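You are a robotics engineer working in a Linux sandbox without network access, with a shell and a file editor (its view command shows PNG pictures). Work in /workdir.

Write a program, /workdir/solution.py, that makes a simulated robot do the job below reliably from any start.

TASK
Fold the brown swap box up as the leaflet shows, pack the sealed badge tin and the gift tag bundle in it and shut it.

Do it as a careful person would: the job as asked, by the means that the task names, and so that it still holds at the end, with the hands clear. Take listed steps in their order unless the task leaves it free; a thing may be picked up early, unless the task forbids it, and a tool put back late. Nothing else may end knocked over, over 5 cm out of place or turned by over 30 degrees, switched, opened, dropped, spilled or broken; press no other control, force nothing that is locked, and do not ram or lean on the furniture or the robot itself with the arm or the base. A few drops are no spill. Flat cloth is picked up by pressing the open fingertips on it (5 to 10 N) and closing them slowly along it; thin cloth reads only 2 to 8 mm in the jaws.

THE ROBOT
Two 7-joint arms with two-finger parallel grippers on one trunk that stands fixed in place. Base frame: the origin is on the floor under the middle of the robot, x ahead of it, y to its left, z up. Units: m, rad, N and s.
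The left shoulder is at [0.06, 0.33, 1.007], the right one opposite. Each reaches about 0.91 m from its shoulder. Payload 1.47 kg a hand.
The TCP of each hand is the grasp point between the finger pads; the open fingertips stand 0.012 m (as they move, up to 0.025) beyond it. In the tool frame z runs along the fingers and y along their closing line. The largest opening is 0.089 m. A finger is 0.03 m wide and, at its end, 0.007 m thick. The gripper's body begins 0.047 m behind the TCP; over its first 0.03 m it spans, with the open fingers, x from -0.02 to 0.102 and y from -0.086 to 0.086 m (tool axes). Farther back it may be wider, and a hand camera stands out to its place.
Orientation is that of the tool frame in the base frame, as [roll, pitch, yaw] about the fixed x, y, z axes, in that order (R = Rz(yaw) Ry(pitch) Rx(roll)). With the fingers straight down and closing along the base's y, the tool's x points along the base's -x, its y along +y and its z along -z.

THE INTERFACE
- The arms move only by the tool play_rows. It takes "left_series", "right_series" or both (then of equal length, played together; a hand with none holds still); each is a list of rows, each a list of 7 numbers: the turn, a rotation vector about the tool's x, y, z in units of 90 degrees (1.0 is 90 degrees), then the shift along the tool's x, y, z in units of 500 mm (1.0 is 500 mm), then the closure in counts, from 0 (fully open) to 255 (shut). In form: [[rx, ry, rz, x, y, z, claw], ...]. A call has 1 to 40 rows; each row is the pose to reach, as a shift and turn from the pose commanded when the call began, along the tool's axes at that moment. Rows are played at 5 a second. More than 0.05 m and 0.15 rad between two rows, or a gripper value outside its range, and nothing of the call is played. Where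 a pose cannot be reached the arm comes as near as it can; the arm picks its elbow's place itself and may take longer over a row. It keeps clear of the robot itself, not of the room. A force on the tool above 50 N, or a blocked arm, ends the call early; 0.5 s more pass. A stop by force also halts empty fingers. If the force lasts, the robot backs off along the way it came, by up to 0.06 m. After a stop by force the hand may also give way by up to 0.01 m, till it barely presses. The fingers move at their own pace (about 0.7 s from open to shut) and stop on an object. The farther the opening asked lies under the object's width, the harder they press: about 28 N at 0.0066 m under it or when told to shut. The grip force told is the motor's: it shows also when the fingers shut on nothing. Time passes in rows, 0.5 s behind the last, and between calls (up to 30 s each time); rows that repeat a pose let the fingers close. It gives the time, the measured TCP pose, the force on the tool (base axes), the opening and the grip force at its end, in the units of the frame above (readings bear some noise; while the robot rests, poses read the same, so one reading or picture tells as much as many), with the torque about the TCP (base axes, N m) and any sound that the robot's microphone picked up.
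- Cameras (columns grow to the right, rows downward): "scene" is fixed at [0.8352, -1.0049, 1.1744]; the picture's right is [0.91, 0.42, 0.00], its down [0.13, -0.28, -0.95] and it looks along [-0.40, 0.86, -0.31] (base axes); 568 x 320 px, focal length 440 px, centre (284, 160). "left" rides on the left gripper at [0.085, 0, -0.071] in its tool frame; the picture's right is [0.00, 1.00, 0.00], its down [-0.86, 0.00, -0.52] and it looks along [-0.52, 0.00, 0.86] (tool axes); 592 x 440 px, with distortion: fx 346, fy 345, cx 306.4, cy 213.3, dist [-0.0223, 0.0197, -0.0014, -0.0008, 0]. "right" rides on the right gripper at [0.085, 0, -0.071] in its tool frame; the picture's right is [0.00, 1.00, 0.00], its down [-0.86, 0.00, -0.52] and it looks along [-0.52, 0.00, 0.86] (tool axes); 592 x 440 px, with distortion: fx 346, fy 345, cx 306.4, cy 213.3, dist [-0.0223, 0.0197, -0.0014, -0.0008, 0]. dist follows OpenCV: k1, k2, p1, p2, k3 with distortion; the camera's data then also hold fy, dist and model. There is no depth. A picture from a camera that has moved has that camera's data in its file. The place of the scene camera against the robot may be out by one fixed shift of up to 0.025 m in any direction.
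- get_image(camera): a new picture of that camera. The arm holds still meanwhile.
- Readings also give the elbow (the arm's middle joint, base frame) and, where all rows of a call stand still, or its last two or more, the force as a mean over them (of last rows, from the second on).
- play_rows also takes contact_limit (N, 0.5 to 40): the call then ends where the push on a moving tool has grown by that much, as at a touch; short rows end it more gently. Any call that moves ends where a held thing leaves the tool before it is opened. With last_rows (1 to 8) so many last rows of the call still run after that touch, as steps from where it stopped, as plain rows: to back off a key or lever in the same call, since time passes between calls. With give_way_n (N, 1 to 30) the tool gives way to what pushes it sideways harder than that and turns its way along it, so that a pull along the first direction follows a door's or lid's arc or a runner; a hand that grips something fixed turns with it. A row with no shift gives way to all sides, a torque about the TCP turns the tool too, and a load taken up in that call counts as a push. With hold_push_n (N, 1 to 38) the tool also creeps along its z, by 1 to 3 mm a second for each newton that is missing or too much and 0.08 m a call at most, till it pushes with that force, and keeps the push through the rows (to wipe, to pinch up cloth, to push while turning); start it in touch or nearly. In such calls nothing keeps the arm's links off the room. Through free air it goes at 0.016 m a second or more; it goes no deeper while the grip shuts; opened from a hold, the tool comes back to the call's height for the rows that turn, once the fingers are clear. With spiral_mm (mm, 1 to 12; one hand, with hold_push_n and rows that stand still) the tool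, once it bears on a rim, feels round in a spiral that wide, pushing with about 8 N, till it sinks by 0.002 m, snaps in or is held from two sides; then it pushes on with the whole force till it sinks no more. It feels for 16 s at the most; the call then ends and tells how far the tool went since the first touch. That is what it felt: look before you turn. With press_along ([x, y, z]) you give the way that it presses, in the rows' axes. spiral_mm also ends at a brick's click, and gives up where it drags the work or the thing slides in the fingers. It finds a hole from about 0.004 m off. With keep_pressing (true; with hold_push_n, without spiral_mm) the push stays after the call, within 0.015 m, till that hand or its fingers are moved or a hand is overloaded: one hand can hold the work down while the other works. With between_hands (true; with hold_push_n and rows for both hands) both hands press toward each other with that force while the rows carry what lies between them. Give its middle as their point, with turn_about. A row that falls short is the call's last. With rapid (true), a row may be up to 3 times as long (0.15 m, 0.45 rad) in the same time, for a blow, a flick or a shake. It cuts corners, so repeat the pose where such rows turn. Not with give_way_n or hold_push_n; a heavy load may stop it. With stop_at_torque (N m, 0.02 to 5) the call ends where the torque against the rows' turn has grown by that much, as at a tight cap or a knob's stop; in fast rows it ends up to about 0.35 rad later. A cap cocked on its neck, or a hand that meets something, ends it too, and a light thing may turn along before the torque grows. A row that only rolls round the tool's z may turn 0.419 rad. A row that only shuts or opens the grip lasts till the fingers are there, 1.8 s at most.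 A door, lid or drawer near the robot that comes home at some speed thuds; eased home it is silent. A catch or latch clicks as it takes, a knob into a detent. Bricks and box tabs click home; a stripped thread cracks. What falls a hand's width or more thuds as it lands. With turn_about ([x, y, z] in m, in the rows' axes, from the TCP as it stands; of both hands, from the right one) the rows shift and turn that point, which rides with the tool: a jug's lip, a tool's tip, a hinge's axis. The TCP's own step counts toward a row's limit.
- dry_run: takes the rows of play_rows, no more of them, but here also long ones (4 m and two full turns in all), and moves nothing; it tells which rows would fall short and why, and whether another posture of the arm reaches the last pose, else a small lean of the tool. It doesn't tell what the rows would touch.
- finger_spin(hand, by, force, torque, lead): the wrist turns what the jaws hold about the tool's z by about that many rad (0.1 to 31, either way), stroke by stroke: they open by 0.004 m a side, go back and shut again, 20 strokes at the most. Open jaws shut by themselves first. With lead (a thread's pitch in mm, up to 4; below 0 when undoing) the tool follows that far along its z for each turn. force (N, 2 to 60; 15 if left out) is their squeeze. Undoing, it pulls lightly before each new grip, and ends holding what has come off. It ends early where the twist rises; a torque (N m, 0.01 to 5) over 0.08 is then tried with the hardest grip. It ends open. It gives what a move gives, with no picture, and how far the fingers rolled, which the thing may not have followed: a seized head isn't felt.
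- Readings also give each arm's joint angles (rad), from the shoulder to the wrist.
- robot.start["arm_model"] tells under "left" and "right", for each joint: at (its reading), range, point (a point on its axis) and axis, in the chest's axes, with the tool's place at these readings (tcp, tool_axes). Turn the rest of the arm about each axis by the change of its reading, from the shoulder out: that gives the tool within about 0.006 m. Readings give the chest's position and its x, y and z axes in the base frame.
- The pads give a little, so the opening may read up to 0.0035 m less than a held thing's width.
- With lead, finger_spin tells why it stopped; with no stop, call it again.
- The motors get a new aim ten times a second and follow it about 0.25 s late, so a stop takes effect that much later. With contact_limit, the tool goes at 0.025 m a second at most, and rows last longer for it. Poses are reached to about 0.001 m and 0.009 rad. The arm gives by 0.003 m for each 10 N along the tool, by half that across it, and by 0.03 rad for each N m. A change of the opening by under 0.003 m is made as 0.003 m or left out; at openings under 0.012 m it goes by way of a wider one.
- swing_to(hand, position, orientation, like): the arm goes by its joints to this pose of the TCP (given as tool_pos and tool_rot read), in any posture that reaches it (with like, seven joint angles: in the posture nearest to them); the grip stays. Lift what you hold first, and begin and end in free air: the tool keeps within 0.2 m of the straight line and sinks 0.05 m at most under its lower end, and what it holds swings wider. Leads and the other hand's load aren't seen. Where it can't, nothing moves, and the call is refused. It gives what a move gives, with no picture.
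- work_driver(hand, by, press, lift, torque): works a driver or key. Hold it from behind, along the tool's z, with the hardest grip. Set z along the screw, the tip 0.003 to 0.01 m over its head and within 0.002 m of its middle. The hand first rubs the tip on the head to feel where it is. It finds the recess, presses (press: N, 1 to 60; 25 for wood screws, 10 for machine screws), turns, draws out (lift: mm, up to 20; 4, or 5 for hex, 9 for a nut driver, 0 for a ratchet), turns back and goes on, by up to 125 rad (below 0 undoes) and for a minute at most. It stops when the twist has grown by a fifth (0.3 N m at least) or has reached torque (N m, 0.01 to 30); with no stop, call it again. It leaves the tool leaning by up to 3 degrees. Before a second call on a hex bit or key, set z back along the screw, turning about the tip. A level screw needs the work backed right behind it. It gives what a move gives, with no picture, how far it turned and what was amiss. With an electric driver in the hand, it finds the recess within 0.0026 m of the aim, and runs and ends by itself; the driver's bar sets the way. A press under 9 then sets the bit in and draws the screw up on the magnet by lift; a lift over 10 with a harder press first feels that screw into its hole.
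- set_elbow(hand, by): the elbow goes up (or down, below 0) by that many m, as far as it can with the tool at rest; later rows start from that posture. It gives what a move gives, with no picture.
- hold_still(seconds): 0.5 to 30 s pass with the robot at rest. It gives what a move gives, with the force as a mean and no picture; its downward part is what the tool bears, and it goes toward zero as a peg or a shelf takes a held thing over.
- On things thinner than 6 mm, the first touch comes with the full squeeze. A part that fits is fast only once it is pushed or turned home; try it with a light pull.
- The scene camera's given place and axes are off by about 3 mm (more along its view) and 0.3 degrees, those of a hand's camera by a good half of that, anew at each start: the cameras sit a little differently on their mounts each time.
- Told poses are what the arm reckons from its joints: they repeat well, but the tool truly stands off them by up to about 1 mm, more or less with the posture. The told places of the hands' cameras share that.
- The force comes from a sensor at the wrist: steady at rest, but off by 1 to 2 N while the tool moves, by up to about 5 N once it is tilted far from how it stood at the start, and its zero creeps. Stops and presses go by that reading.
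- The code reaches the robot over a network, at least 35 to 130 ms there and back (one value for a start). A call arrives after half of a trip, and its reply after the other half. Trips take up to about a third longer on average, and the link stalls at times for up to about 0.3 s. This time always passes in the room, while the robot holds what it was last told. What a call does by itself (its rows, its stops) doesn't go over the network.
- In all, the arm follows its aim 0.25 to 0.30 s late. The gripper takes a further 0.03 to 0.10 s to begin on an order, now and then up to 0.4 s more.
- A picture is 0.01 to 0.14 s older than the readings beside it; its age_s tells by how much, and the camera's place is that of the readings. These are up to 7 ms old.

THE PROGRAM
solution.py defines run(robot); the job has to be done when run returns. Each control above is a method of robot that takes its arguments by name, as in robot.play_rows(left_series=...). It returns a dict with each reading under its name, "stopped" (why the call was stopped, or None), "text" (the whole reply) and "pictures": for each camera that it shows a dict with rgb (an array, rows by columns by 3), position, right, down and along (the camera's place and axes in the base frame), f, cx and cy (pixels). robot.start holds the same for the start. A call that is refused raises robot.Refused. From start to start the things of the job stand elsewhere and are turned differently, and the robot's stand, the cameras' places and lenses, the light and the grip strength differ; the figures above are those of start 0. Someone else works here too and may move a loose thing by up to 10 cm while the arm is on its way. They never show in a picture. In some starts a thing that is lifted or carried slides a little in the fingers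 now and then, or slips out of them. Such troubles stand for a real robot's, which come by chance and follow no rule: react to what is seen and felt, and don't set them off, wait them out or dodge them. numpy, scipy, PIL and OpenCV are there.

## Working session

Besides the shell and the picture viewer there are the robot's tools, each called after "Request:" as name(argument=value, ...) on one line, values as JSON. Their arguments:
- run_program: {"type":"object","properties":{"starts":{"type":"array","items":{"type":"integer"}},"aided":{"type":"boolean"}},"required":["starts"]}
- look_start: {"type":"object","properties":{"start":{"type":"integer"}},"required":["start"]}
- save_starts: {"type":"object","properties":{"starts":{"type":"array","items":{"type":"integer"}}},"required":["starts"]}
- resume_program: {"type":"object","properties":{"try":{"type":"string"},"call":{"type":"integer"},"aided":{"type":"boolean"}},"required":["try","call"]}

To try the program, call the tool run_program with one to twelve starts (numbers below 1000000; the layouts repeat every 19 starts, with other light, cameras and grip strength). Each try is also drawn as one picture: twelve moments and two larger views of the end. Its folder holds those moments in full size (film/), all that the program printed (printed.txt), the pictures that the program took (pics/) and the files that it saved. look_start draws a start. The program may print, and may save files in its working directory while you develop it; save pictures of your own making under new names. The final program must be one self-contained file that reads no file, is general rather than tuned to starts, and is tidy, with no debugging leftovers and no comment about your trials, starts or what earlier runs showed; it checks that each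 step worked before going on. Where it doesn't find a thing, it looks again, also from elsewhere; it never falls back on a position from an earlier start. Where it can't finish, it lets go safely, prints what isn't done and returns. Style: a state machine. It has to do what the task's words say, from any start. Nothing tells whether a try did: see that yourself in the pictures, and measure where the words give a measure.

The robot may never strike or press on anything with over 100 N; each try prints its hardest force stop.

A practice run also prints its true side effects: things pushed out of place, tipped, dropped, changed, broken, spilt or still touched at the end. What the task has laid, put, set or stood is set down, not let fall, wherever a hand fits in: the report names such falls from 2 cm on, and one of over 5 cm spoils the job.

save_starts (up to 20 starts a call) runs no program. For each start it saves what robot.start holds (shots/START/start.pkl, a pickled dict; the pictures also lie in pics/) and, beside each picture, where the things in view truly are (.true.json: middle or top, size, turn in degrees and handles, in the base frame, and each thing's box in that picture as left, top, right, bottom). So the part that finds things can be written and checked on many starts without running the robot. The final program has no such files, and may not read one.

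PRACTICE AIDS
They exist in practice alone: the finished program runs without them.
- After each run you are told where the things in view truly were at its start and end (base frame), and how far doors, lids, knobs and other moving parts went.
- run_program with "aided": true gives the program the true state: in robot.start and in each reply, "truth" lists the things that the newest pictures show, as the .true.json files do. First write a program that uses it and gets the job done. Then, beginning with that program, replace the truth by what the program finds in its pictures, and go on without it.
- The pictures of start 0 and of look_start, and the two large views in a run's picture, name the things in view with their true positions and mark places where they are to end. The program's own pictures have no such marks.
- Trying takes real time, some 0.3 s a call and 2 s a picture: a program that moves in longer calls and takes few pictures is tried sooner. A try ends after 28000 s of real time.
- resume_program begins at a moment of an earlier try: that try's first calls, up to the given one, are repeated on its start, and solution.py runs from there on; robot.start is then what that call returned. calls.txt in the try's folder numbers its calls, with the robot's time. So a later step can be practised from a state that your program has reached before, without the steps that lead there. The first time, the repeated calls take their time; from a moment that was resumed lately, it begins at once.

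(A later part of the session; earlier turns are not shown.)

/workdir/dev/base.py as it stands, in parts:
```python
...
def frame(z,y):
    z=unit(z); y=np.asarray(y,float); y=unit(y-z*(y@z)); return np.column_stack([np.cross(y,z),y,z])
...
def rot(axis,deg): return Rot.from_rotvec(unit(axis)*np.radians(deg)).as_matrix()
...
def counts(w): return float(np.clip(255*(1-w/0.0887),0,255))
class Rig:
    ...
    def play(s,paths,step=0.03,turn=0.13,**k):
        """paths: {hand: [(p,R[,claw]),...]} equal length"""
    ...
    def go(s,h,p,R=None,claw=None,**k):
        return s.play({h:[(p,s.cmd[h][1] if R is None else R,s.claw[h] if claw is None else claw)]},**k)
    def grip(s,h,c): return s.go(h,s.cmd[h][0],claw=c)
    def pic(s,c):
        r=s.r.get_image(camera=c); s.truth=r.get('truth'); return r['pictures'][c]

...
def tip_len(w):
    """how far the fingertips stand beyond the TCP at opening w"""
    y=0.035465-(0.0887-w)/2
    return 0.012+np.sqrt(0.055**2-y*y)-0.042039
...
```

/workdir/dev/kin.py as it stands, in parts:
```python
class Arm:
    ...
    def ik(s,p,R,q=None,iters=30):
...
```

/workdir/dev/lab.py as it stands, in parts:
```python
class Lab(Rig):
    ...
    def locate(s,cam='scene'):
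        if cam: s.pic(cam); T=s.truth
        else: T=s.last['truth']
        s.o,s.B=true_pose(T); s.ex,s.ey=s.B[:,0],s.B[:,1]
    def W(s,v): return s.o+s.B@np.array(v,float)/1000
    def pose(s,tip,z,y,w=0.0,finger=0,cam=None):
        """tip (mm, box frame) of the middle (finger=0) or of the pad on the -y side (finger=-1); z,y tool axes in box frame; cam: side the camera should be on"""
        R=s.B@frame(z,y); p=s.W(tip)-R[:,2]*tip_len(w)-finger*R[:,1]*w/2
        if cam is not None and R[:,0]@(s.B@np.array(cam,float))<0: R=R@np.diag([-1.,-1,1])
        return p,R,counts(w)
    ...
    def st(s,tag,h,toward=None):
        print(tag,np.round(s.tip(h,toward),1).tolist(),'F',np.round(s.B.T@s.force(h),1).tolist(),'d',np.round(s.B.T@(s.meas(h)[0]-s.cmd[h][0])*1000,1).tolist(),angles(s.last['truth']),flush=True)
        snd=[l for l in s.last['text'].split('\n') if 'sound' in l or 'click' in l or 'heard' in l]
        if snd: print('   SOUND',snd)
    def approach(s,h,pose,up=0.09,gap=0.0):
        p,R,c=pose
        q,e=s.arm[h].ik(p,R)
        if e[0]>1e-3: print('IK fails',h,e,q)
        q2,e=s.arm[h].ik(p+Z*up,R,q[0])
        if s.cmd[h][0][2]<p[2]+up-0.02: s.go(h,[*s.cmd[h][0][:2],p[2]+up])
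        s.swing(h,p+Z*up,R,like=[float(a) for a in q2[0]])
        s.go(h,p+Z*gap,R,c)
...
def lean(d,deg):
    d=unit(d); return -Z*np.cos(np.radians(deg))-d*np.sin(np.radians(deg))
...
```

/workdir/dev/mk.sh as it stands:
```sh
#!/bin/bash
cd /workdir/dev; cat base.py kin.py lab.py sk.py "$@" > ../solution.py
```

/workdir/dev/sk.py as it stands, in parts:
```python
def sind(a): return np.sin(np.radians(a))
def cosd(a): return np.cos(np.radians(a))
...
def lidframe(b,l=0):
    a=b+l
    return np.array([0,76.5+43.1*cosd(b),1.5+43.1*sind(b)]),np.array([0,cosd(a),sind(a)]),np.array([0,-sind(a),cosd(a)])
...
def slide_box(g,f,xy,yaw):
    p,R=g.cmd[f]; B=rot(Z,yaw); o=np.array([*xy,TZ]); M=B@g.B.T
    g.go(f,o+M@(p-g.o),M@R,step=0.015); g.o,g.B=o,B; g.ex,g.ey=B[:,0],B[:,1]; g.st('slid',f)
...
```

```bash
cd /workdir/dev
cat > e33.py <<'EOF'
def wing_twist2(g,k,sx,top=110,b=68,r=30,u=108,rest=44):
    def P(b,th,u,w,tool=None):
        o,U,N=lidframe(b); D=sx*X*cosd(th)+N*sind(th); _,Ut,Nt=lidframe(b if tool is None else tool); M=-sx*X*sind(th)+Nt*cosd(th)
        Dt=sx*X*cosd(th)+Nt*sind(th)
        R=g.B@frame(-Ut,M); 
        if R[:,0]@(g.B@Dt)<0: R=R@np.diag([-1.,-1,1])
        p=g.W(o+sx*72*X+U*u+D*r)-R[:,2]*tip_len(w)
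        return p,R,(255 if w<=0.003 else counts(w))
    g.approach(k,P(rest,0,170,0.08,60),up=0.03); g.go(k,*P(rest,0,u,0.08,60)); g.st('on',k)
    g.play({k:[P(55,0,u,0.04,63),P(b,0,u,0.012),P(b,0,u,0.003)]}); g.grip(k,255); g.st('grip',k); print(g.last[k+'_width'])
    g.play({k:[P(b,a,u,0.003) for a in np.linspace(10,top,11)]}); g.st(f'twist',k)
    g.play({k:[P(b,a,u,0.003) for a in (90,75,60)]+[P(55,top/2,u,0.003),P(rest,top/2,u,0.003)]}); g.go(k,*P(rest,top/2,u,0.03)); g.go(k,*P(rest,top/2,200,0.03)); g.st('off',k)
def run(robot):
    g=Lab(robot); g.locate('scene'); f,k='right','left'; g.claw[f]=255
    P=lambda x,b,back,r=100: g.pose(np.array([x,76.5,1.5])+lidframe(b)[1]*r-lidframe(b)[2]*back,lean(-X,45),Y,cam=Z)
    for b in (100,108):
        g.go(k,*P(-92,b,8)); g.st(f'b {b}',k)
    g.play({k:[P(-92,b,16) for b in (85,70,55,40,30)]}); g.go(k,*P(-140,30,16)); g.st('off',k)
    slide_box(g,'right',(0.52,0.0),-8); g.pic('scene'); g.locate(None)
    wing_twist2(g,k,-1); g.pic('left')
    wing_twist2(g,k,1); g.pic('scene')
EOF
./mk.sh e33.py
```

```text
(no output)
```

Request:
resume_program(try="045_start10", call=210, aided=true)

```text
start 10: the program ran to its end; ended at 368 s after 28 calls; force stops 0; side effects: swap box front is still touched; swap box inner is still touched; picture: runs/046_start10/film.png
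truly, at the start (base frame, m): brown swap box middle [0.553, 0.015, 0.736], turned -22.0 degrees; sealed badge tin middle [0.817, 0.031, 0.743], turned -119.0 degrees; brown swap box inside top [0.554, 0.016, 0.738], turned -22.0 degrees; gift tag bundle middle [0.451, 0.208, 0.743], turned -78.0 degrees; brown swap box left lid wing middle [0.544, 0.228, 0.736], turned to 0.0 degrees (shut 90.0, open 0.0); brown swap box left back ear middle [0.499, 0.142, 0.736], turned to 0.0 degrees (shut 90.0, open 0.0); brown swap box inner wall middle [0.498, -0.122, 0.736], turned to 0.0 degrees (shut 90.0, open 0.0); brown swap box wall top middle [0.507, -0.099, 0.736], turned to 0.0 degrees (shut 90.0, open 0.0); brown swap box front wall middle [0.517, -0.076, 0.736], turned to -0.0 degrees (shut 90.0, open 0.0); brown swap box lid middle [0.625, 0.192, 0.736], turned to 0.0 degrees (shut 90.0, open 0.0); brown swap box lid flap middle [0.658, 0.274, 0.736], turned to 0.0 degrees (shut 90.0, open 0.0); brown swap box left front ear middle [0.425, -0.042, 0.736], turned to -0.0 degrees (shut 90.0, open 0.0); brown swap box back wall middle [0.59, 0.106, 0.736], turned to -0.0 degrees (shut 90.0, open 0.0); brown swap box right front ear middle [0.607, -0.115, 0.736], turned to -0.0 degrees (shut 90.0, open 0.0); brown swap box left side middle [0.462, 0.051, 0.736], turned to 0.0 degrees (shut 90.0, open 0.0); tape measure case middle [0.319, 0.007, 0.771], turned -30.0 degrees
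truly, at the end (base frame, m): brown swap box middle [0.52, 0.0, 0.737], turned -8.0 degrees; sealed badge tin middle [0.817, 0.031, 0.743], turned -119.0 degrees; brown swap box inside top [0.52, 0.002, 0.738], turned -8.0 degrees; gift tag bundle middle [0.451, 0.208, 0.743], turned -78.0 degrees; brown swap box wall top middle [0.51, -0.073, 0.78], turned to 84.5 degrees (shut 90.0, open 0.0); brown swap box inner wall middle [0.51, -0.07, 0.759], turned to 96.1 degrees (shut 90.0, open 0.0); brown swap box front wall middle [0.509, -0.076, 0.758], turned to 89.6 degrees (shut 90.0, open 0.0); brown swap box right front ear middle [0.559, -0.08, 0.759], turned to 89.6 degrees (shut 90.0, open 0.0); brown swap box right side middle [0.596, -0.011, 0.758], turned to 88.8 degrees (shut 90.0, open 0.0); brown swap box left side middle [0.444, 0.011, 0.759], turned to 88.8 degrees (shut 90.0, open 0.0); brown swap box lid flap middle [0.552, 0.222, 0.876], turned to 0.0 degrees (shut 90.0, open 0.0); brown swap box right lid wing middle [0.623, 0.141, 0.825], turned to 54.7 degrees (shut 90.0, open 0.0); brown swap box right back ear middle [0.583, 0.067, 0.758], turned to 84.1 degrees (shut 90.0, open 0.0); brown swap box left back ear middle [0.479, 0.082, 0.759], turned to 84.1 degrees (shut 90.0, open 0.0); brown swap box back wall middle [0.533, 0.093, 0.75], turned to 38.5 degrees (shut 90.0, open 0.0); brown swap box lid middle [0.543, 0.159, 0.814], turned to 6.2 degrees (shut 90.0, open 0.0)
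truly, parts that move: brown swap box left lid wing turns from 90 (shut) to 0 (open) degrees: 0 at the start, 0 to 36.2 on the way, 16.2 at the end; brown swap box left back ear turns from 90 (shut) to 0 (open) degrees: 0 at the start, 0 to 90.1 on the way, 84.1 at the end; brown swap box inner wall turns from 90 (shut) to 0 (open) degrees: 0 at the start, 0 to 96.1 on the way, 96.1 at the end; brown swap box wall top turns from 90 (shut) to 0 (open) degrees: 0 at the start, 0 to 85.2 on the way, 84.5 at the end; brown swap box front wall turns from 90 (shut) to 0 (open) degrees: -0 at the start, -0 to 90.6 on the way, 89.6 at the end; brown swap box lid turns from 90 (shut) to 0 (open) degrees: 0 at the start, -0.5 to 28.6 on the way, 6.2 at the end; brown swap box lid flap turns from 90 (shut) to 0 (open) degrees: 0 at the start, 0 to 0 on the way, 0 at the end; brown swap box left front ear turns from 90 (shut) to 0 (open) degrees: -0 at the start, -0 to -0 on the way, -0 at the end
b 100 [-92.4, 67.5, 101.5] F [-0.2, 1.9, 0.0] d [-0.4, 0.5, 0.1] LS=89 RS=89 RFE=90 LBE=90 RBE=90 FW=90 WT=85 IW=96 BW=91 LID=17 LW=4 |559,21,-22 tilt 1 z 0.738
b 108 [-92.3, 53.1, 99.5] F [-0.4, 2.3, 0.1] d [-0.3, -0.1, 0.4] LS=89 RS=89 RFE=90 LBE=90 RBE=90 FW=90 WT=85 IW=96 BW=91 LID=29 LW=6 |559,21,-22 tilt 1 z 0.738
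off [-139.8, 170.7, 38.8] F [0.1, -0.4, 0.1] d [0.2, -0.4, 1.1] LS=89 RS=89 RFE=90 LBE=84 RBE=84 FW=90 WT=85 IW=96 BW=38 LID=9 LW=2 |560,21,-23
slid [1.7, -73.0, 14.7] F [1.3, 0.4, 1.8] d [0.6, 0.2, 0.0] LS=89 RS=89 RFE=90 LBE=84 RBE=84 FW=90 WT=85 IW=96 BW=38 LID=9 LW=2 |521,0,-8
on [-102.1, 184.9, 105.8] F [-0.3, -0.0, 0.2] d [-0.1, -0.2, -0.6] LS=89 RS=89 RFE=90 LBE=84 RBE=84 FW=90 WT=85 IW=96 BW=38 LID=9 LW=2 |520,0,-8
grip [-101.1, 133.5, 141.7] F [-0.3, 1.6, 0.4] d [0.9, 0.3, 0.2] LS=89 RS=89 RFE=90 LBE=87 RBE=87 FW=90 WT=85 IW=96 BW=62 LID=8 |520,-1,-8
0.0032
  !!  left hand out of reach, approached as far as the arm can: row 8 (row 8: joint 7 at its end (1 is at the shoulder); short by 0.003 m and 0.052 rad)
twist [-96.0, 117.5, 146.8] F [-0.9, 1.6, 0.9] d [0.0, 0.0, 0.0] LS=89 RS=89 RFE=90 LBE=87 RBE=87 FW=90 WT=85 IW=96 BW=63 LID=6 LW=36 |520,-1,-8
  !!  left hand out of reach, approached as far as the arm can: row 1 (row 1: joint 7 at its end (1 is at the shoulder); short by 0.003 m and 0.122 rad)
off [-90.2, 234.9, 187.1] F [0.0, -0.3, 0.0] d [-1.2, 0.8, -1.2] LS=89 RS=89 RFE=90 LBE=84 RBE=84 FW=90 WT=84 IW=96 BW=38 LID=9 LW=16 |520,0,-8
on [101.6, 186.5, 106.3] F [-0.1, -0.0, 0.5] d [-0.4, 1.2, -0.1] LS=89 RS=89 RFE=90 LBE=84 RBE=84 FW=90 WT=84 IW=96 BW=38 LID=9 |520,0,-8
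grip [101.8, 134.5, 141.6] F [0.5, 1.8, 0.4] d [-0.2, 1.1, 0.1] LS=89 RS=89 RFE=90 LBE=87 RBE=87 FW=90 WT=84 IW=96 BW=60 LID=10 |520,-1,-8
0.0032
twist [61.5, 108.4, 151.6] F [0.3, 1.8, 0.2] d [-0.2, 1.2, -0.4] LS=89 RS=89 RFE=90 LBE=87 RBE=87 FW=90 WT=84 IW=96 BW=62 LID=7 RW=109 |520,-1,-8
off [88.4, 235.2, 188.3] F [0.2, 0.3, -0.4] d [-0.8, 0.7, 0.4] LS=89 RS=89 RFE=90 LBE=84 RBE=84 FW=90 WT=84 IW=96 BW=38 LID=6 RW=55 |520,0,-8
```

```bash
cd /workdir/dev; cat > e34.py <<'EOF'
def wing_twist2(g,k,sx,top=110,b=68,r=30,u=108,rest=44,flip=1):
    def P(b,th,u,w,tool=None):
        o,U,N=lidframe(b); D=sx*X*cosd(th)+N*sind(th); _,Ut,Nt=lidframe(b if tool is None else tool); M=-sx*X*sind(th)+Nt*cosd(th)
        Dt=sx*X*cosd(th)+Nt*sind(th)
        R=g.B@frame(-Ut,M); 
        if flip*R[:,0]@(g.B@Dt)<0: R=R@np.diag([-1.,-1,1])
        p=g.W(o+sx*72*X+U*u+D*r)-R[:,2]*tip_len(w)
        return p,R,(255 if w<=0.003 else counts(w))
    g.approach(k,P(rest,0,170,0.08,60),up=0.03); g.go(k,*P(rest,0,u,0.08,60)); g.st('on',k)
    g.play({k:[P(55,0,u,0.04,63),P(b,0,u,0.012),P(b,0,u,0.003)]}); g.grip(k,255); g.st('grip',k); print(g.last[k+'_width'])
    g.play({k:[P(b,a,u,0.003) for a in np.linspace(10,top,11)]}); g.st(f'twist',k)
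    g.play({k:[P(b,a,u,0.003) for a in (90,75,60)]+[P(55,top/2,u,0.003),P(rest,top/2,u,0.003)]}); g.go(k,*P(rest,top/2,u,0.03)); g.go(k,*P(rest,top/2,200,0.03)); g.st('off',k)
def flap_twist(g,k,top=135,tilt=45):
    def P(b,l,th,w,back=0):
        o,U,N=lidframe(b,l); D=U*cosd(th)+N*sind(th); M=N*cosd(th)-U*sind(th)
        a=X*sind(tilt)-D*cosd(tilt)
        R=g.B@frame(a,M)
        if R[:,0]@(g.B@D)<0: R=R@np.diag([-1.,-1,1])
        p=g.W(o+U*143+D*25-42*X-a*back)-R[:,2]*tip_len(w)
        return p,R,(255 if w<=0.003 else counts(w))
    path=[P(38,7,0,0.07,60),P(38,7,0,0.07)]+[P(38,2,a,0.003) for a in np.linspace(0,top,10)]
    q=None
    for p,R,c in path: q,e=g.arm[k].ik(p,R,None if q is None else q[0]); print(np.round(q[0],2),np.round(e,4))
    g.approach(k,path[0],up=0.02); g.go(k,*path[1]); g.st('on',k)
    g.go(k,*P(38,5,0,0.003)); g.grip(k,255); g.st('grip',k); print(g.last[k+'_width'])
    g.play({k:path[2:]}); g.st('twist',k); g.pic('scene')
    g.play({k:[P(38,5,a,0.003) for a in np.linspace(top,top/2,5)]}); g.go(k,*P(38,5,top/2,0.03)); g.go(k,*P(38,5,top/2,0.03,60)); g.st('off',k)
def run(robot):
    g=Lab(robot); g.locate('scene'); f,k='right','left'; g.claw[f]=255
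    wing_twist2(g,k,-1,flip=-1,top=122); g.pic('scene')
    flap_twist(g,k); g.pic('scene')
EOF
./mk.sh e34.py
```

```text
(no output)
```

Request:
resume_program(try="046_start10", call=238, aided=true)

```text
start 10: the program ran to its end; ended at 406 s after 22 calls; force stops 0; side effects: swap box front is still touched; swap box inner is still touched; picture: runs/047_start10/film.png
truly, at the start (base frame, m): brown swap box middle [0.553, 0.015, 0.736], turned -22.0 degrees; sealed badge tin middle [0.817, 0.031, 0.743], turned -119.0 degrees; brown swap box inside top [0.554, 0.016, 0.738], turned -22.0 degrees; gift tag bundle middle [0.451, 0.208, 0.743], turned -78.0 degrees; brown swap box left lid wing middle [0.544, 0.228, 0.736], turned to 0.0 degrees (shut 90.0, open 0.0); brown swap box left back ear middle [0.499, 0.142, 0.736], turned to 0.0 degrees (shut 90.0, open 0.0); brown swap box inner wall middle [0.498, -0.122, 0.736], turned to 0.0 degrees (shut 90.0, open 0.0); brown swap box wall top middle [0.507, -0.099, 0.736], turned to 0.0 degrees (shut 90.0, open 0.0); brown swap box front wall middle [0.517, -0.076, 0.736], turned to -0.0 degrees (shut 90.0, open 0.0); brown swap box lid middle [0.625, 0.192, 0.736], turned to 0.0 degrees (shut 90.0, open 0.0); brown swap box lid flap middle [0.658, 0.274, 0.736], turned to 0.0 degrees (shut 90.0, open 0.0); brown swap box left front ear middle [0.425, -0.042, 0.736], turned to -0.0 degrees (shut 90.0, open 0.0); brown swap box back wall middle [0.59, 0.106, 0.736], turned to -0.0 degrees (shut 90.0, open 0.0); brown swap box right front ear middle [0.607, -0.115, 0.736], turned to -0.0 degrees (shut 90.0, open 0.0); brown swap box left side middle [0.462, 0.051, 0.736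], turned to 0.0 degrees (shut 90.0, open 0.0); tape measure case middle [0.319, 0.007, 0.771], turned -30.0 degrees
truly, at the end (base frame, m): brown swap box middle [0.522, 0.002, 0.737], turned -9.0 degrees; sealed badge tin middle [0.817, 0.031, 0.743], turned -119.0 degrees; brown swap box inside top [0.523, 0.003, 0.738], turned -9.0 degrees; gift tag bundle middle [0.451, 0.208, 0.743], turned -78.0 degrees; brown swap box wall top middle [0.511, -0.071, 0.781], turned to 84.2 degrees (shut 90.0, open 0.0); brown swap box inner wall middle [0.512, -0.068, 0.76], turned to 96.4 degrees (shut 90.0, open 0.0); brown swap box front wall middle [0.511, -0.074, 0.759], turned to 89.5 degrees (shut 90.0, open 0.0); brown swap box right front ear middle [0.561, -0.078, 0.759], turned to 89.5 degrees (shut 90.0, open 0.0); brown swap box left front ear middle [0.462, -0.063, 0.759], turned to 89.5 degrees (shut 90.0, open 0.0); brown swap box right side middle [0.599, -0.01, 0.759], turned to 88.6 degrees (shut 90.0, open 0.0); brown swap box left side middle [0.446, 0.013, 0.758], turned to 88.6 degrees (shut 90.0, open 0.0); brown swap box left lid wing middle [0.468, 0.172, 0.819], turned to 60.9 degrees (shut 90.0, open 0.0); brown swap box lid flap middle [0.555, 0.216, 0.87], turned to 63.5 degrees (shut 90.0, open 0.0); brown swap box right back ear middle [0.586, 0.069, 0.759], turned to 82.4 degrees (shut 90.0, open 0.0); brown swap box left back ear middle [0.482, 0.085, 0.759], turned to 82.3 degrees (shut 90.0, open 0.0); brown swap box lid middle [0.548, 0.167, 0.806], turned to 9.3 degrees (shut 90.0, open 0.0)
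truly, parts that move: brown swap box left lid wing turns from 90 (shut) to 0 (open) degrees: 0 at the start, 0 to 120.8 on the way, 60.9 at the end; brown swap box left back ear turns from 90 (shut) to 0 (open) degrees: 0 at the start, 0 to 90.1 on the way, 82.3 at the end; brown swap box inner wall turns from 90 (shut) to 0 (open) degrees: 0 at the start, 0 to 96.4 on the way, 96.4 at the end; brown swap box wall top turns from 90 (shut) to 0 (open) degrees: 0 at the start, 0 to 84.8 on the way, 84.2 at the end; brown swap box front wall turns from 90 (shut) to 0 (open) degrees: -0 at the start, -0 to 90.5 on the way, 89.5 at the end; brown swap box lid turns from 90 (shut) to 0 (open) degrees: 0 at the start, 0 to 28.6 on the way, 9.3 at the end; brown swap box lid flap turns from 90 (shut) to 0 (open) degrees: 0 at the start, -14.8 to 119.1 on the way, 63.5 at the end; brown swap box left front ear turns from 90 (shut) to 0 (open) degrees: -0 at the start, -0 to 90 on the way, 89.5 at the end
on [-101.2, 184.9, 106.7] F [-0.3, -0.1, 0.2] d [0.8, -0.3, 0.3] LS=89 RS=89 LFE=90 RFE=90 LBE=84 RBE=84 FW=90 WT=84 IW=96 LID=6 LW=16 |520,0,-8
grip [-101.3, 133.7, 141.5] F [-1.4, 2.2, 1.1] d [0.6, 0.4, 0.0] LS=89 RS=89 LFE=90 RFE=90 LBE=87 RBE=87 FW=90 WT=84 IW=96 LID=8 LW=1 |521,-1,-8
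0.0032
twist [-55.9, 109.7, 151.5] F [-1.1, 1.9, 0.4] d [0.3, 0.1, 0.4] LS=89 RS=89 LFE=90 RFE=90 LBE=87 FW=90 WT=84 IW=96 LID=4 LW=121 RW=54 FL=-15 |520,-1,-8
off [-86.1, 233.8, 188.9] F [-0.2, 0.1, -0.1] d [0.5, 0.6, -0.3] LS=89 RS=89 LFE=90 RFE=90 LBE=84 RBE=84 FW=90 WT=84 IW=96 BW=38 LW=61 FL=-1 |520,0,-8
[ 0.7  -0.51 -0.8   2.78  1.57  0.41 -1.38] [0.]
[ 0.92 -0.2  -0.92  2.65  1.91  0.56 -1.59] [0.]
[ 0.9  -0.13 -1.02  2.66  1.85  0.74 -1.55] [0.]
[ 0.94 -0.25 -0.85  2.64  1.98  0.36 -1.72] [0.]
[ 0.87 -0.2  -0.63  2.56  2.31  0.11 -2.06] [0.]
[ 0.08 -0.11  0.17  2.44  3.02 -0.02 -2.88] [0.0029]
[-1.05 -0.38  1.43  2.4   3.02 -0.08 -2.72] [0.0001]
[-1.15 -0.68  1.65  2.33  3.02 -0.17 -2.63] [0.0001]
[-1.19 -0.95  1.77  2.24  3.02 -0.29 -2.58] [0.0001]
[-1.2  -1.2   1.85  2.13  3.02 -0.4  -2.56] [0.0001]
[-1.21 -1.42  1.92  2.03  2.99 -0.52 -2.56] [0.0001]
[-1.23 -1.63  1.97  1.93  2.95 -0.64 -2.56] [0.0001]
on [-40.7, 230.0, 147.4] F [0.5, 0.3, -0.3] d [1.3, 0.8, 0.6] LS=89 RS=89 LFE=90 RFE=90 LBE=84 RBE=84 FW=90 WT=84 IW=96 LID=6 LW=61 FL=-1 |520,0,-8
grip [-40.8, 233.6, 142.4] F [0.4, -0.4, -0.3] d [1.3, 0.3, -0.0] LS=89 RS=89 LFE=90 RFE=90 LBE=84 RBE=84 FW=90 WT=84 IW=96 LID=6 LW=61 |520,0,-8
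0.0029
  !! stopped in row 28 (left hand): the arm was blocked (forearm 
twist [-40.8, 194.7, 127.5] F [-0.5, -0.4, 1.7] d [0.0, 0.0, 0.0] LS=89 RS=89 LFE=90 RFE=90 LBE=80 FW=90 WT=84 IW=96 LID=20 LW=60 RW=54 FL=119 |520,1,-8
  !! stopped in row 2 (left hand): the arm was blocked (forearm o
off [-84.4, 191.3, 187.9] F [-0.1, -0.3, 0.0] d [-0.0, -0.1, -0.8] LS=89 RS=89 LFE=90 RFE=90 LBE=82 RBE=82 FW=90 WT=84 IW=96 LID=9 LW=61 FL=64 |523,2,-9
```

```bash
cd /workdir/dev; cat ../runs/047*/calls.txt | tail -12; python3 show.py 047 -s=-3: -n 3 -g 1.3 -z 1.2 -k 100,0,450,280
```

```text
249 386.6 s get_image
250 389.2 s swing_to
251 390.1 s play_rows
252 391.1 s play_rows
253 392.5 s play_rows
254 393.4 s play_rows
255 401.0 s play_rows
256 401.1 s get_image
257 402.1 s play_rows
258 404.3 s play_rows
259 405.4 s play_rows
260 405.5 s get_image
['298_scene.png', '305_scene.png', '309_scene.png']
```

View /workdir/pics/s.png

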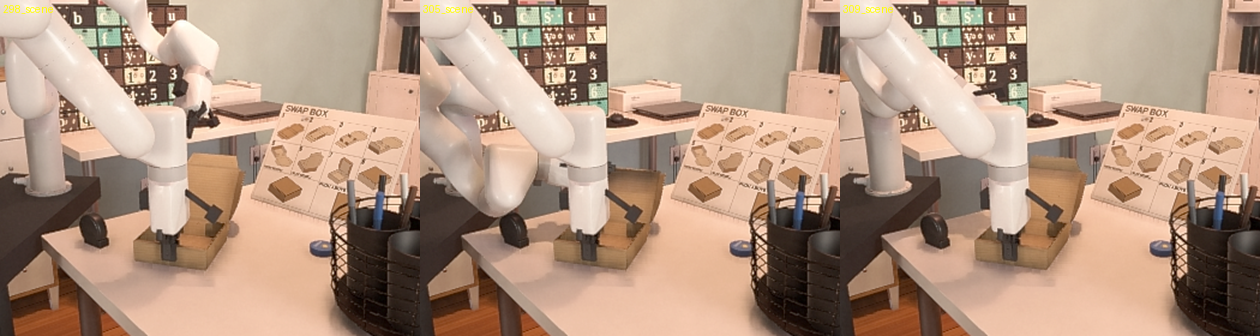

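```bash
cd /workdir/dev
cat > e35.py <<'EOF'
def lid_tip(g,b,l,u,phi,gap=0,x=0):
    o,U,N=lidframe(b,l); A=b+l
    z=lean(Y,phi); up=-z; side=np.cross(X,up)   # side: toward the box front
    if side[1]>0: side=-side
    # contact: the finger face nearest the lid
    c=o+U*u-N*(1.5+gap)
    k=np.clip((side@N)/0.25,-1,1)
    return g.pose(c+X*x-side*16*k,z,X,cam=Y)
def run(robot):
    g=Lab(robot); g.locate('scene'); f,k='right','left'; g.claw[f]=255
    P=lambda y,z,phi: g.pose((0,y,z),lean(Y,phi),X,cam=Y)
    g.approach(k,P(262,105,25),up=0.08); g.st('behind',k)
    for y,z in ((230,118),(200,135),(160,150),(120,158),(90,158)):
        g.go(k,*P(y,z,25)); g.st(f'{y}',k)
    for b,l in ((88,15),(90,25),(90,35),(90,42),(90,50),(90,56)):
        g.go(k,*lid_tip(g,b,l,100,30)); g.st(f'{b} {l}',k)
    g.pic('scene'); g.pic('right')
EOF
./mk.sh e35.py
```

```text
(no output)
```

Request:
resume_program(try="047_start10", call=260, aided=true)

```text
start 10: the program ran to its end; ended at 422 s after 16 calls; force stops 0; side effects: swap box front is still touched; swap box inner is still touched; swap box lid is still touched; swap box flap is still touched; picture: runs/048_start10/film.png
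truly, at the start (base frame, m): brown swap box middle [0.553, 0.015, 0.736], turned -22.0 degrees; sealed badge tin middle [0.817, 0.031, 0.743], turned -119.0 degrees; brown swap box inside top [0.554, 0.016, 0.738], turned -22.0 degrees; gift tag bundle middle [0.451, 0.208, 0.743], turned -78.0 degrees; brown swap box left lid wing middle [0.544, 0.228, 0.736], turned to 0.0 degrees (shut 90.0, open 0.0); brown swap box left back ear middle [0.499, 0.142, 0.736], turned to 0.0 degrees (shut 90.0, open 0.0); brown swap box inner wall middle [0.498, -0.122, 0.736], turned to 0.0 degrees (shut 90.0, open 0.0); brown swap box wall top middle [0.507, -0.099, 0.736], turned to 0.0 degrees (shut 90.0, open 0.0); brown swap box front wall middle [0.517, -0.076, 0.736], turned to -0.0 degrees (shut 90.0, open 0.0); brown swap box lid middle [0.625, 0.192, 0.736], turned to 0.0 degrees (shut 90.0, open 0.0); brown swap box lid flap middle [0.658, 0.274, 0.736], turned to 0.0 degrees (shut 90.0, open 0.0); brown swap box left front ear middle [0.425, -0.042, 0.736], turned to -0.0 degrees (shut 90.0, open 0.0); brown swap box back wall middle [0.59, 0.106, 0.736], turned to -0.0 degrees (shut 90.0, open 0.0); brown swap box right front ear middle [0.607, -0.115, 0.736], turned to -0.0 degrees (shut 90.0, open 0.0); brown swap box left side middle [0.462, 0.051, 0.736], turned to 0.0 degrees (shut 90.0, open 0.0); tape measure case middle [0.319, 0.007, 0.771], turned -30.0 degrees
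truly, at the end (base frame, m): brown swap box middle [0.524, -0.003, 0.737], turned -9.0 degrees; sealed badge tin middle [0.817, 0.031, 0.743], turned -119.0 degrees; brown swap box inside top [0.524, -0.001, 0.738], turned -9.0 degrees; brown swap box wall top middle [0.512, -0.075, 0.78], turned to 82.9 degrees (shut 90.0, open 0.0); brown swap box inner wall middle [0.512, -0.072, 0.759], turned to 97.7 degrees (shut 90.0, open 0.0); brown swap box front wall middle [0.511, -0.079, 0.758], turned to 89.5 degrees (shut 90.0, open 0.0); brown swap box lid flap middle [0.52, -0.027, 0.87], turned to -50.7 degrees (shut 90.0, open 0.0); brown swap box lid middle [0.53, 0.034, 0.814], turned to 85.2 degrees (shut 90.0, open 0.0); brown swap box right front ear middle [0.561, -0.083, 0.759], turned to 89.5 degrees (shut 90.0, open 0.0); brown swap box left front ear middle [0.463, -0.067, 0.759], turned to 89.5 degrees (shut 90.0, open 0.0); brown swap box right lid wing middle [0.611, 0.012, 0.806], turned to 44.7 degrees (shut 90.0, open 0.0); brown swap box left lid wing middle [0.446, 0.039, 0.806], turned to 44.8 degrees (shut 90.0, open 0.0); brown swap box right side middle [0.6, -0.015, 0.758], turned to 88.6 degrees (shut 90.0, open 0.0); brown swap box left side middle [0.448, 0.009, 0.758], turned to 88.6 degrees (shut 90.0, open 0.0); brown swap box back wall middle [0.538, 0.083, 0.756], turned to 61.4 degrees (shut 90.0, open 0.0); brown swap box right back ear middle [0.588, 0.062, 0.758], turned to 86.8 degrees (shut 90.0, open 0.0)
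truly, parts that move: brown swap box left lid wing turns from 90 (shut) to 0 (open) degrees: 0 at the start, 0 to 120.8 on the way, 44.8 at the end; brown swap box left back ear turns from 90 (shut) to 0 (open) degrees: 0 at the start, 0 to 87.2 on the way, 80.9 at the end; brown swap box inner wall turns from 90 (shut) to 0 (open) degrees: 0 at the start, 0 to 97.7 on the way, 97.7 at the end; brown swap box wall top turns from 90 (shut) to 0 (open) degrees: 0 at the start, 0 to 84.5 on the way, 82.9 at the end; brown swap box front wall turns from 90 (shut) to 0 (open) degrees: -0 at the start, -0 to 89.8 on the way, 89.5 at the end; brown swap box lid turns from 90 (shut) to 0 (open) degrees: 0 at the start, 0 to 85.2 on the way, 85.2 at the end; brown swap box lid flap turns from 90 (shut) to 0 (open) degrees: 0 at the start, -50.7 to 119.1 on the way, -50.7 at the end; brown swap box left front ear turns from 90 (shut) to 0 (open) degrees: -0 at the start, -0 to 89.6 on the way, 89.5 at the end
behind [0.5, 261.9, 105.0] F [-0.1, -0.1, 0.5] d [0.5, -0.0, -0.1] LS=89 RS=89 LFE=90 RFE=90 LBE=82 RBE=82 FW=90 WT=84 IW=96 LID=9 LW=61 RW=54 FL=64 |522,2,-9
230 [0.9, 231.7, 119.5] F [-0.0, 2.9, 2.0] d [0.9, 1.7, 1.5] LS=89 RS=89 LFE=90 RFE=90 LBE=82 RBE=82 FW=90 WT=84 IW=96 LID=10 LW=61 RW=54 FL=64 |522,1,-9
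200 [2.0, 203.5, 139.3] F [-1.0, 4.9, 6.0] d [1.9, 3.5, 4.3] LS=89 RS=89 LFE=90 RFE=90 LBE=82 RBE=82 FW=90 WT=84 IW=96 LID=24 LW=61 RW=54 FL=85 |522,0,-9
160 [1.4, 161.3, 152.5] F [0.3, 1.9, 4.4] d [1.3, 1.3, 2.5] LS=89 RS=89 LFE=90 RFE=90 LBE=80 RBE=81 FW=90 WT=84 IW=96 LID=54 LW=61 RW=54 FL=80 |523,0,-9
120 [0.3, 120.3, 159.8] F [0.6, 0.9, 2.4] d [0.3, 0.2, 1.8] LS=89 RS=89 LFE=90 RFE=90 LBE=80 RBE=81 FW=90 WT=84 IW=97 LID=67 LW=61 RW=54 FL=67 |522,2,-9
90 [0.2, 90.5, 158.0] F [0.2, 0.3, 1.0] d [0.2, 0.5, 0.0] LS=88 RS=89 LFE=90 RFE=90 LBE=81 RBE=81 FW=90 WT=84 IW=97 LID=75 LW=61 RW=54 FL=65 |522,1,-9
88 15 [0.8, 71.0, 134.7] F [0.2, 0.4, 0.2] d [0.8, 0.2, 0.4] LS=89 RS=89 LFE=90 RFE=90 RBE=86 FW=90 WT=84 IW=97 BW=56 LID=58 LW=61 RW=54 FL=64 |522,1,-9
90 25 [0.6, 49.9, 128.3] F [0.1, 0.4, -0.2] d [0.7, 0.5, 0.4] LS=89 RS=89 LFE=90 RFE=90 RBE=87 FW=90 WT=84 IW=97 BW=66 LID=57 LW=61 RW=54 FL=64 |522,1,-9
90 35 [2.0, 38.0, 121.4] F [0.2, 5.8, 3.4] d [1.9, 3.7, 2.0] LS=89 RS=89 LFE=90 RFE=90 RBE=87 FW=90 WT=84 IW=97 BW=66 LID=61 LW=60 RW=54 FL=60 |523,-2,-9
90 42 [3.9, 34.6, 114.2] F [0.2, 13.0, 4.3] d [3.7, 9.9, 2.4] LS=89 RS=89 LFE=90 RFE=90 RBE=86 FW=89 WT=83 IW=97 BW=58 LID=73 LW=59 RW=54 FL=42 |524,-6,-9
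90 50 [0.5, 10.9, 105.3] F [-0.4, 0.8, 2.1] d [0.6, 0.5, 0.8] LS=89 RS=89 LFE=90 RFE=90 RBE=87 FW=90 WT=83 IW=98 BW=61 LID=84 LW=48 RW=48 FL=-42 |523,1,-9
90 56 [2.5, 3.1, 101.2] F [-2.2, 6.9, 5.2] d [2.5, 4.8, 1.7] LS=89 RS=89 LFE=90 RFE=90 RBE=87 FW=90 WT=83 IW=98 BW=62 LID=85 LW=45 RW=45 FL=-51 |524,-3,-9
```

```bash
cd /workdir/dev; python3 show.py 048 -s=-2: -n 2 -g 1.3 -z 1.2; ls ../runs/048*/film
```

```text
['327_scene.png', '328_right.png']
00_368s.png
01_368s.png
02_389s.png
03_389s.png
04_405s.png
05_405s.png
06_406s.png
07_406s.png
08_422s.png
09_422s.png
10_422s.png
11_422s.png
```

View /workdir/pics/s.png

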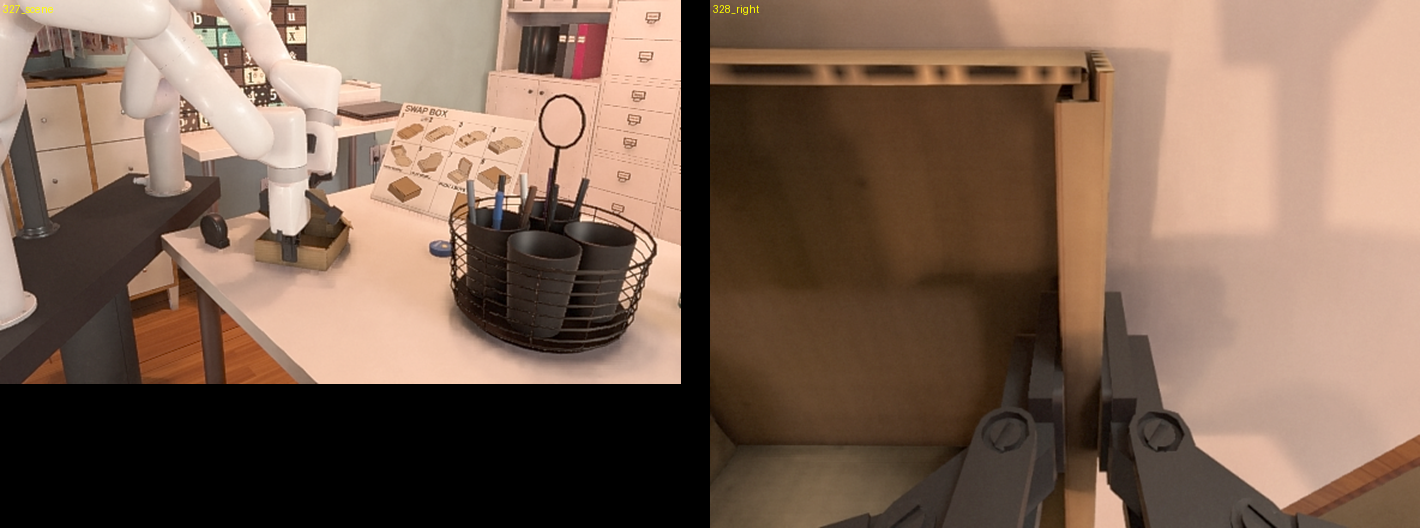

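```bash
cd /workdir/dev
cat > e36.py <<'EOF'
def finish(g,k,hinge,n,cam,rest=43,verbose=True):
    hinge=np.array(hinge,float)
    def P(o,i,b=0):
        o=np.array(o,float); v=o-i; w=np.linalg.norm(v); v/=w
        c=hinge+n*(o[0]+i[0])/2+Z*(o[1]+i[1])/2; y=n*v[0]+Z*v[1]; z=n*v[1]-Z*v[0]
        piv=np.array([0,76.5,1.5]); M=rot(X,b); Mt=rot(X,b*0.4)
        return g.pose(piv+M@(c-piv),Mt@z,Mt@y,w=w/1000,cam=cam)
    i=np.array([-48,3.5])
    g.approach(k,P((33,20),i,rest+14),up=0.02); g.st('above',k)
    g.play({k:[P((33,20),i,b) for b in (rest,30,20,10,4,0)]},step=0.015); g.st('down',k)
    for o in ((15,20),(0,19),(-10,16),(-17,11),(-21,7),(-22,4),(-22,1)):
        g.go(k,*P(o,i+[0,max(0,-o[0]-20)*0]),step=0.005); g.st(f'{o}',k)
    g.play({k:[P((-15,20),i),P((8,30),i),P((8,30),i,20),P((8,30),i,rest+14)]}); g.st('off',k)
def flap_twist2(g,k,top=115):
    def P(b,l,th,w,back=0):
        o,U,N=lidframe(b,l); D=U*cosd(th)+N*sind(th); M=N*cosd(th)-U*sind(th)
        p,R,c=g.pose(o+U*143+D*(15+back),-D,M,w=w,cam=X)
        return p,R,(255 if w<=0.003 else c)
    g.approach(k,P(36,4,0,0.08,50),up=0.02); g.go(k,*P(36,4,0,0.08)); g.st('on',k)
    g.go(k,*P(36,4,0,0.003)); g.grip(k,255); g.st('grip',k); print(g.last[k+'_width'])
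    g.play({k:[P(36-30*t,4-4*t,top*t,0.003) for t in np.linspace(0.1,1,10)]}); g.st('twist',k); g.pic('scene')
    g.play({k:[P(6+30*t,4*t,top*(1-t/2),0.003) for t in np.linspace(0.2,1,5)]}); g.go(k,*P(36,4,top/2,0.03)); g.go(k,*P(36,4,top/2,0.03,50)); g.st('off',k)
def run(robot):
    g=Lab(robot); g.locate('scene'); f,k='right','left'; g.claw[f]=255
    finish(g,k,(-72,200,0),-X,-Y); g.pic('scene')
    finish(g,k,(72,200,0),X,-Y); g.pic('scene')
    flap_twist2(g,k); g.pic('scene')
    finish(g,k,(0,262.6,0),Y,X); g.pic('scene')
EOF
./mk.sh e36.py
```

```text
(no output)
```

Request:
resume_program(try="047_start10", call=249, aided=true)

```text
start 10: the program ran to its end; ended at 457 s after 49 calls; force stops 0; side effects: swap box front is still touched; swap box inner is still touched; picture: runs/049_start10/film.png
truly, at the start (base frame, m): brown swap box middle [0.553, 0.015, 0.736], turned -22.0 degrees; sealed badge tin middle [0.817, 0.031, 0.743], turned -119.0 degrees; brown swap box inside top [0.554, 0.016, 0.738], turned -22.0 degrees; gift tag bundle middle [0.451, 0.208, 0.743], turned -78.0 degrees; brown swap box left lid wing middle [0.544, 0.228, 0.736], turned to 0.0 degrees (shut 90.0, open 0.0); brown swap box left back ear middle [0.499, 0.142, 0.736], turned to 0.0 degrees (shut 90.0, open 0.0); brown swap box inner wall middle [0.498, -0.122, 0.736], turned to 0.0 degrees (shut 90.0, open 0.0); brown swap box wall top middle [0.507, -0.099, 0.736], turned to 0.0 degrees (shut 90.0, open 0.0); brown swap box front wall middle [0.517, -0.076, 0.736], turned to -0.0 degrees (shut 90.0, open 0.0); brown swap box lid middle [0.625, 0.192, 0.736], turned to 0.0 degrees (shut 90.0, open 0.0); brown swap box lid flap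 middle [0.658, 0.274, 0.736], turned to 0.0 degrees (shut 90.0, open 0.0); brown swap box left front ear middle [0.425, -0.042, 0.736], turned to -0.0 degrees (shut 90.0, open 0.0); brown swap box back wall middle [0.59, 0.106, 0.736], turned to -0.0 degrees (shut 90.0, open 0.0); brown swap box right front ear middle [0.607, -0.115, 0.736], turned to -0.0 degrees (shut 90.0, open 0.0); brown swap box left side middle [0.462, 0.051, 0.736], turned to 0.0 degrees (shut 90.0, open 0.0); tape measure case middle [0.319, 0.007, 0.771], turned -30.0 degrees
truly, at the end (base frame, m): brown swap box middle [0.516, 0.001, 0.741], turned -6.0 degrees; sealed badge tin middle [0.817, 0.031, 0.743], turned -119.0 degrees; brown swap box inside top [0.516, 0.002, 0.743], turned -6.0 degrees; brown swap box wall top middle [0.511, -0.073, 0.785], turned to 83.7 degrees (shut 90.0, open 0.0); brown swap box inner wall middle [0.51, -0.069, 0.764], turned to 96.9 degrees (shut 90.0, open 0.0); brown swap box front wall middle [0.509, -0.076, 0.763], turned to 89.7 degrees (shut 90.0, open 0.0); brown swap box right front ear middle [0.559, -0.078, 0.76], turned to 89.6 degrees (shut 90.0, open 0.0); brown swap box left front ear middle [0.46, -0.067, 0.766], turned to 89.6 degrees (shut 90.0, open 0.0); brown swap box right side middle [0.594, -0.008, 0.758], turned to 88.8 degrees (shut 90.0, open 0.0); brown swap box left side middle [0.441, 0.009, 0.768], turned to 88.8 degrees (shut 90.0, open 0.0); brown swap box lid middle [0.538, 0.189, 0.754], turned to -10.5 degrees (shut 90.0, open 0.0); brown swap box right lid wing middle [0.619, 0.183, 0.763], turned to 58.9 degrees (shut 90.0, open 0.0); brown swap box left lid wing middle [0.46, 0.2, 0.773], turned to 60.9 degrees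 (shut 90.0, open 0.0); brown swap box back wall middle [0.527, 0.098, 0.746], turned to 12.8 degrees (shut 90.0, open 0.0); brown swap box right back ear middle [0.578, 0.071, 0.76], turned to 80.8 degrees (shut 90.0, open 0.0); brown swap box left back ear middle [0.473, 0.083, 0.766], turned to 80.0 degrees (shut 90.0, open 0.0)
truly, parts that move: brown swap box left lid wing turns from 90 (shut) to 0 (open) degrees: 0 at the start, 0 to 120.8 on the way, 60.9 at the end; brown swap box left back ear turns from 90 (shut) to 0 (open) degrees: 0 at the start, 0 to 87.2 on the way, 80 at the end; brown swap box inner wall turns from 90 (shut) to 0 (open) degrees: 0 at the start, 0 to 96.9 on the way, 96.9 at the end; brown swap box wall top turns from 90 (shut) to 0 (open) degrees: 0 at the start, 0 to 84.5 on the way, 83.7 at the end; brown swap box front wall turns from 90 (shut) to 0 (open) degrees: -0 at the start, -0 to 90.6 on the way, 89.7 at the end; brown swap box lid turns from 90 (shut) to 0 (open) degrees: 0 at the start, -26.5 to 8.1 on the way, -10.5 at the end; brown swap box lid flap turns from 90 (shut) to 0 (open) degrees: 0 at the start, -14.8 to 4.3 on the way, 4.3 at the end; brown swap box left front ear turns from 90 (shut) to 0 (open) degrees: -0 at the start, -0 to 90 on the way, 89.6 at the end
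LS=89 RS=89 LFE=90 RFE=90 LBE=80 RBE=81 FW=90 WT=84 IW=97 LID=-3 LW=61 RW=59 FL=-1 |516,0,-6 tilt 3 z 0.74
grip [-0.3, 232.1, 128.6] F [0.2, 0.1, 0.0] d [-0.3, -0.4, -0.0] LS=89 RS=89 LFE=90 RFE=90 LBE=80 RBE=81 FW=90 WT=84 IW=97 LID=-3 LW=61 RW=59 FL=-1 |516,0,-6 tilt 3 z 0.74
0.0
twist [-0.7, 253.4, 34.1] F [-0.6, -0.3, 0.4] d [-0.7, -0.2, 0.1] LS=89 RS=89 LFE=90 RFE=90 RBE=81 FW=90 WT=84 IW=97 BW=11 LID=-3 LW=61 RW=59 FL=-1 |516,0,-6 tilt 3 z 0.74
off [-0.7, 211.5, 183.7] F [-0.5, -0.3, 0.3] d [-0.6, -0.8, 0.5] LS=89 RS=89 LFE=90 RFE=90 LBE=80 RBE=81 FW=90 WT=84 IW=97 BW=13 LID=-3 RW=59 FL=-1 |516,0,-6 tilt 3 z 0.74
above [0.5, 164.8, 156.8] F [-0.8, -0.2, 0.5] d [0.6, -0.3, -0.1] LS=89 RS=89 LFE=90 RFE=90 LBE=80 RBE=81 FW=90 WT=84 IW=97 BW=13 LID=-3 LW=61 RW=59 |516,0,-6 tilt 3 z 0.74
down [2.9, 249.2, 18.3] F [0.0, -4.4, 6.1] d [2.9, -5.6, 5.5] LS=89 RS=89 LFE=90 RFE=90 RBE=81 FW=90 WT=84 IW=97 BW=10 LID=-10 LW=61 RW=59 FL=-1 |516,1,-7 tilt 3 z 0.741
(15, 20) [0.7, 245.6, 13.6] F [0.3, 0.9, 2.5] d [0.6, -0.3, 1.5] LS=89 RS=89 LFE=90 RFE=90 RBE=81 FW=90 WT=84 IW=97 BW=10 LID=-8 LW=61 RW=59 FL=-2 |516,0,-6 tilt 3 z 0.74
(0, 19) [0.1, 237.9, 12.9] F [-0.3, 0.8, 3.0] d [0.1, -0.7, 1.4] LS=89 RS=89 LFE=90 RFE=90 RBE=81 FW=90 WT=84 IW=97 BW=11 LID=-9 LW=61 RW=59 FL=-2 |516,0,-6 tilt 3 z 0.74
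(-10, 16) [0.2, 234.4, 11.8] F [0.1, 2.3, 4.2] d [0.2, 0.9, 1.9] LS=89 RS=89 LFE=90 RFE=90 RBE=81 FW=90 WT=84 IW=97 BW=12 LID=-12 LW=61 RW=59 FL=-2 |516,0,-6 tilt 3 z 0.741
(-17, 11) [1.2, 233.3, 11.8] F [-1.2, 5.0, 9.1] d [1.1, 2.9, 4.3] LS=89 RS=89 LFE=90 RFE=90 RBE=81 FW=90 WT=84 IW=97 BW=12 LID=-14 LW=61 RW=59 FL=-2 |516,0,-7 tilt 4 z 0.742
(-21, 7) [2.0, 233.0, 12.4] F [-1.6, 7.1, 12.5] d [1.9, 4.7, 7.2] LS=89 RS=89 LFE=90 RFE=90 RBE=81 FW=90 WT=84 IW=97 BW=14 LID=-19 LW=61 RW=59 FL=-2 |516,-1,-7 tilt 4 z 0.743
(-22, 4) [2.9, 232.0, 12.2] F [-1.5, 6.4, 14.7] d [2.8, 4.1, 8.4] LS=89 RS=89 LFE=90 RFE=90 RBE=81 FW=91 WT=84 IW=97 BW=16 LID=-24 LW=61 RW=59 FL=-1 |516,0,-7 tilt 5 z 0.744
(-22, 1) [3.4, 231.3, 12.1] F [-2.6, 5.1, 17.8] d [3.3, 3.2, 10.0] LS=89 RS=89 LFE=90 RFE=90 RBE=81 FW=91 WT=84 IW=97 BW=18 LID=-26 LW=61 RW=59 FL=4 |516,0,-7 tilt 5 z 0.745
  !!  left hand out of reach, approached as far as the arm can: row 11 (row 11: the arm would meet the other arm; short by 0.021 m and 0.052 rad)
off [-0.2, 186.6, 115.4] F [-0.9, -0.4, 0.1] d [0.0, 0.0, 0.0] LS=89 RS=89 LFE=90 RFE=90 LBE=80 RBE=81 FW=90 WT=84 IW=97 BW=13 LID=-10 LW=61 RW=59 |516,1,-6 tilt 4 z 0.741
```

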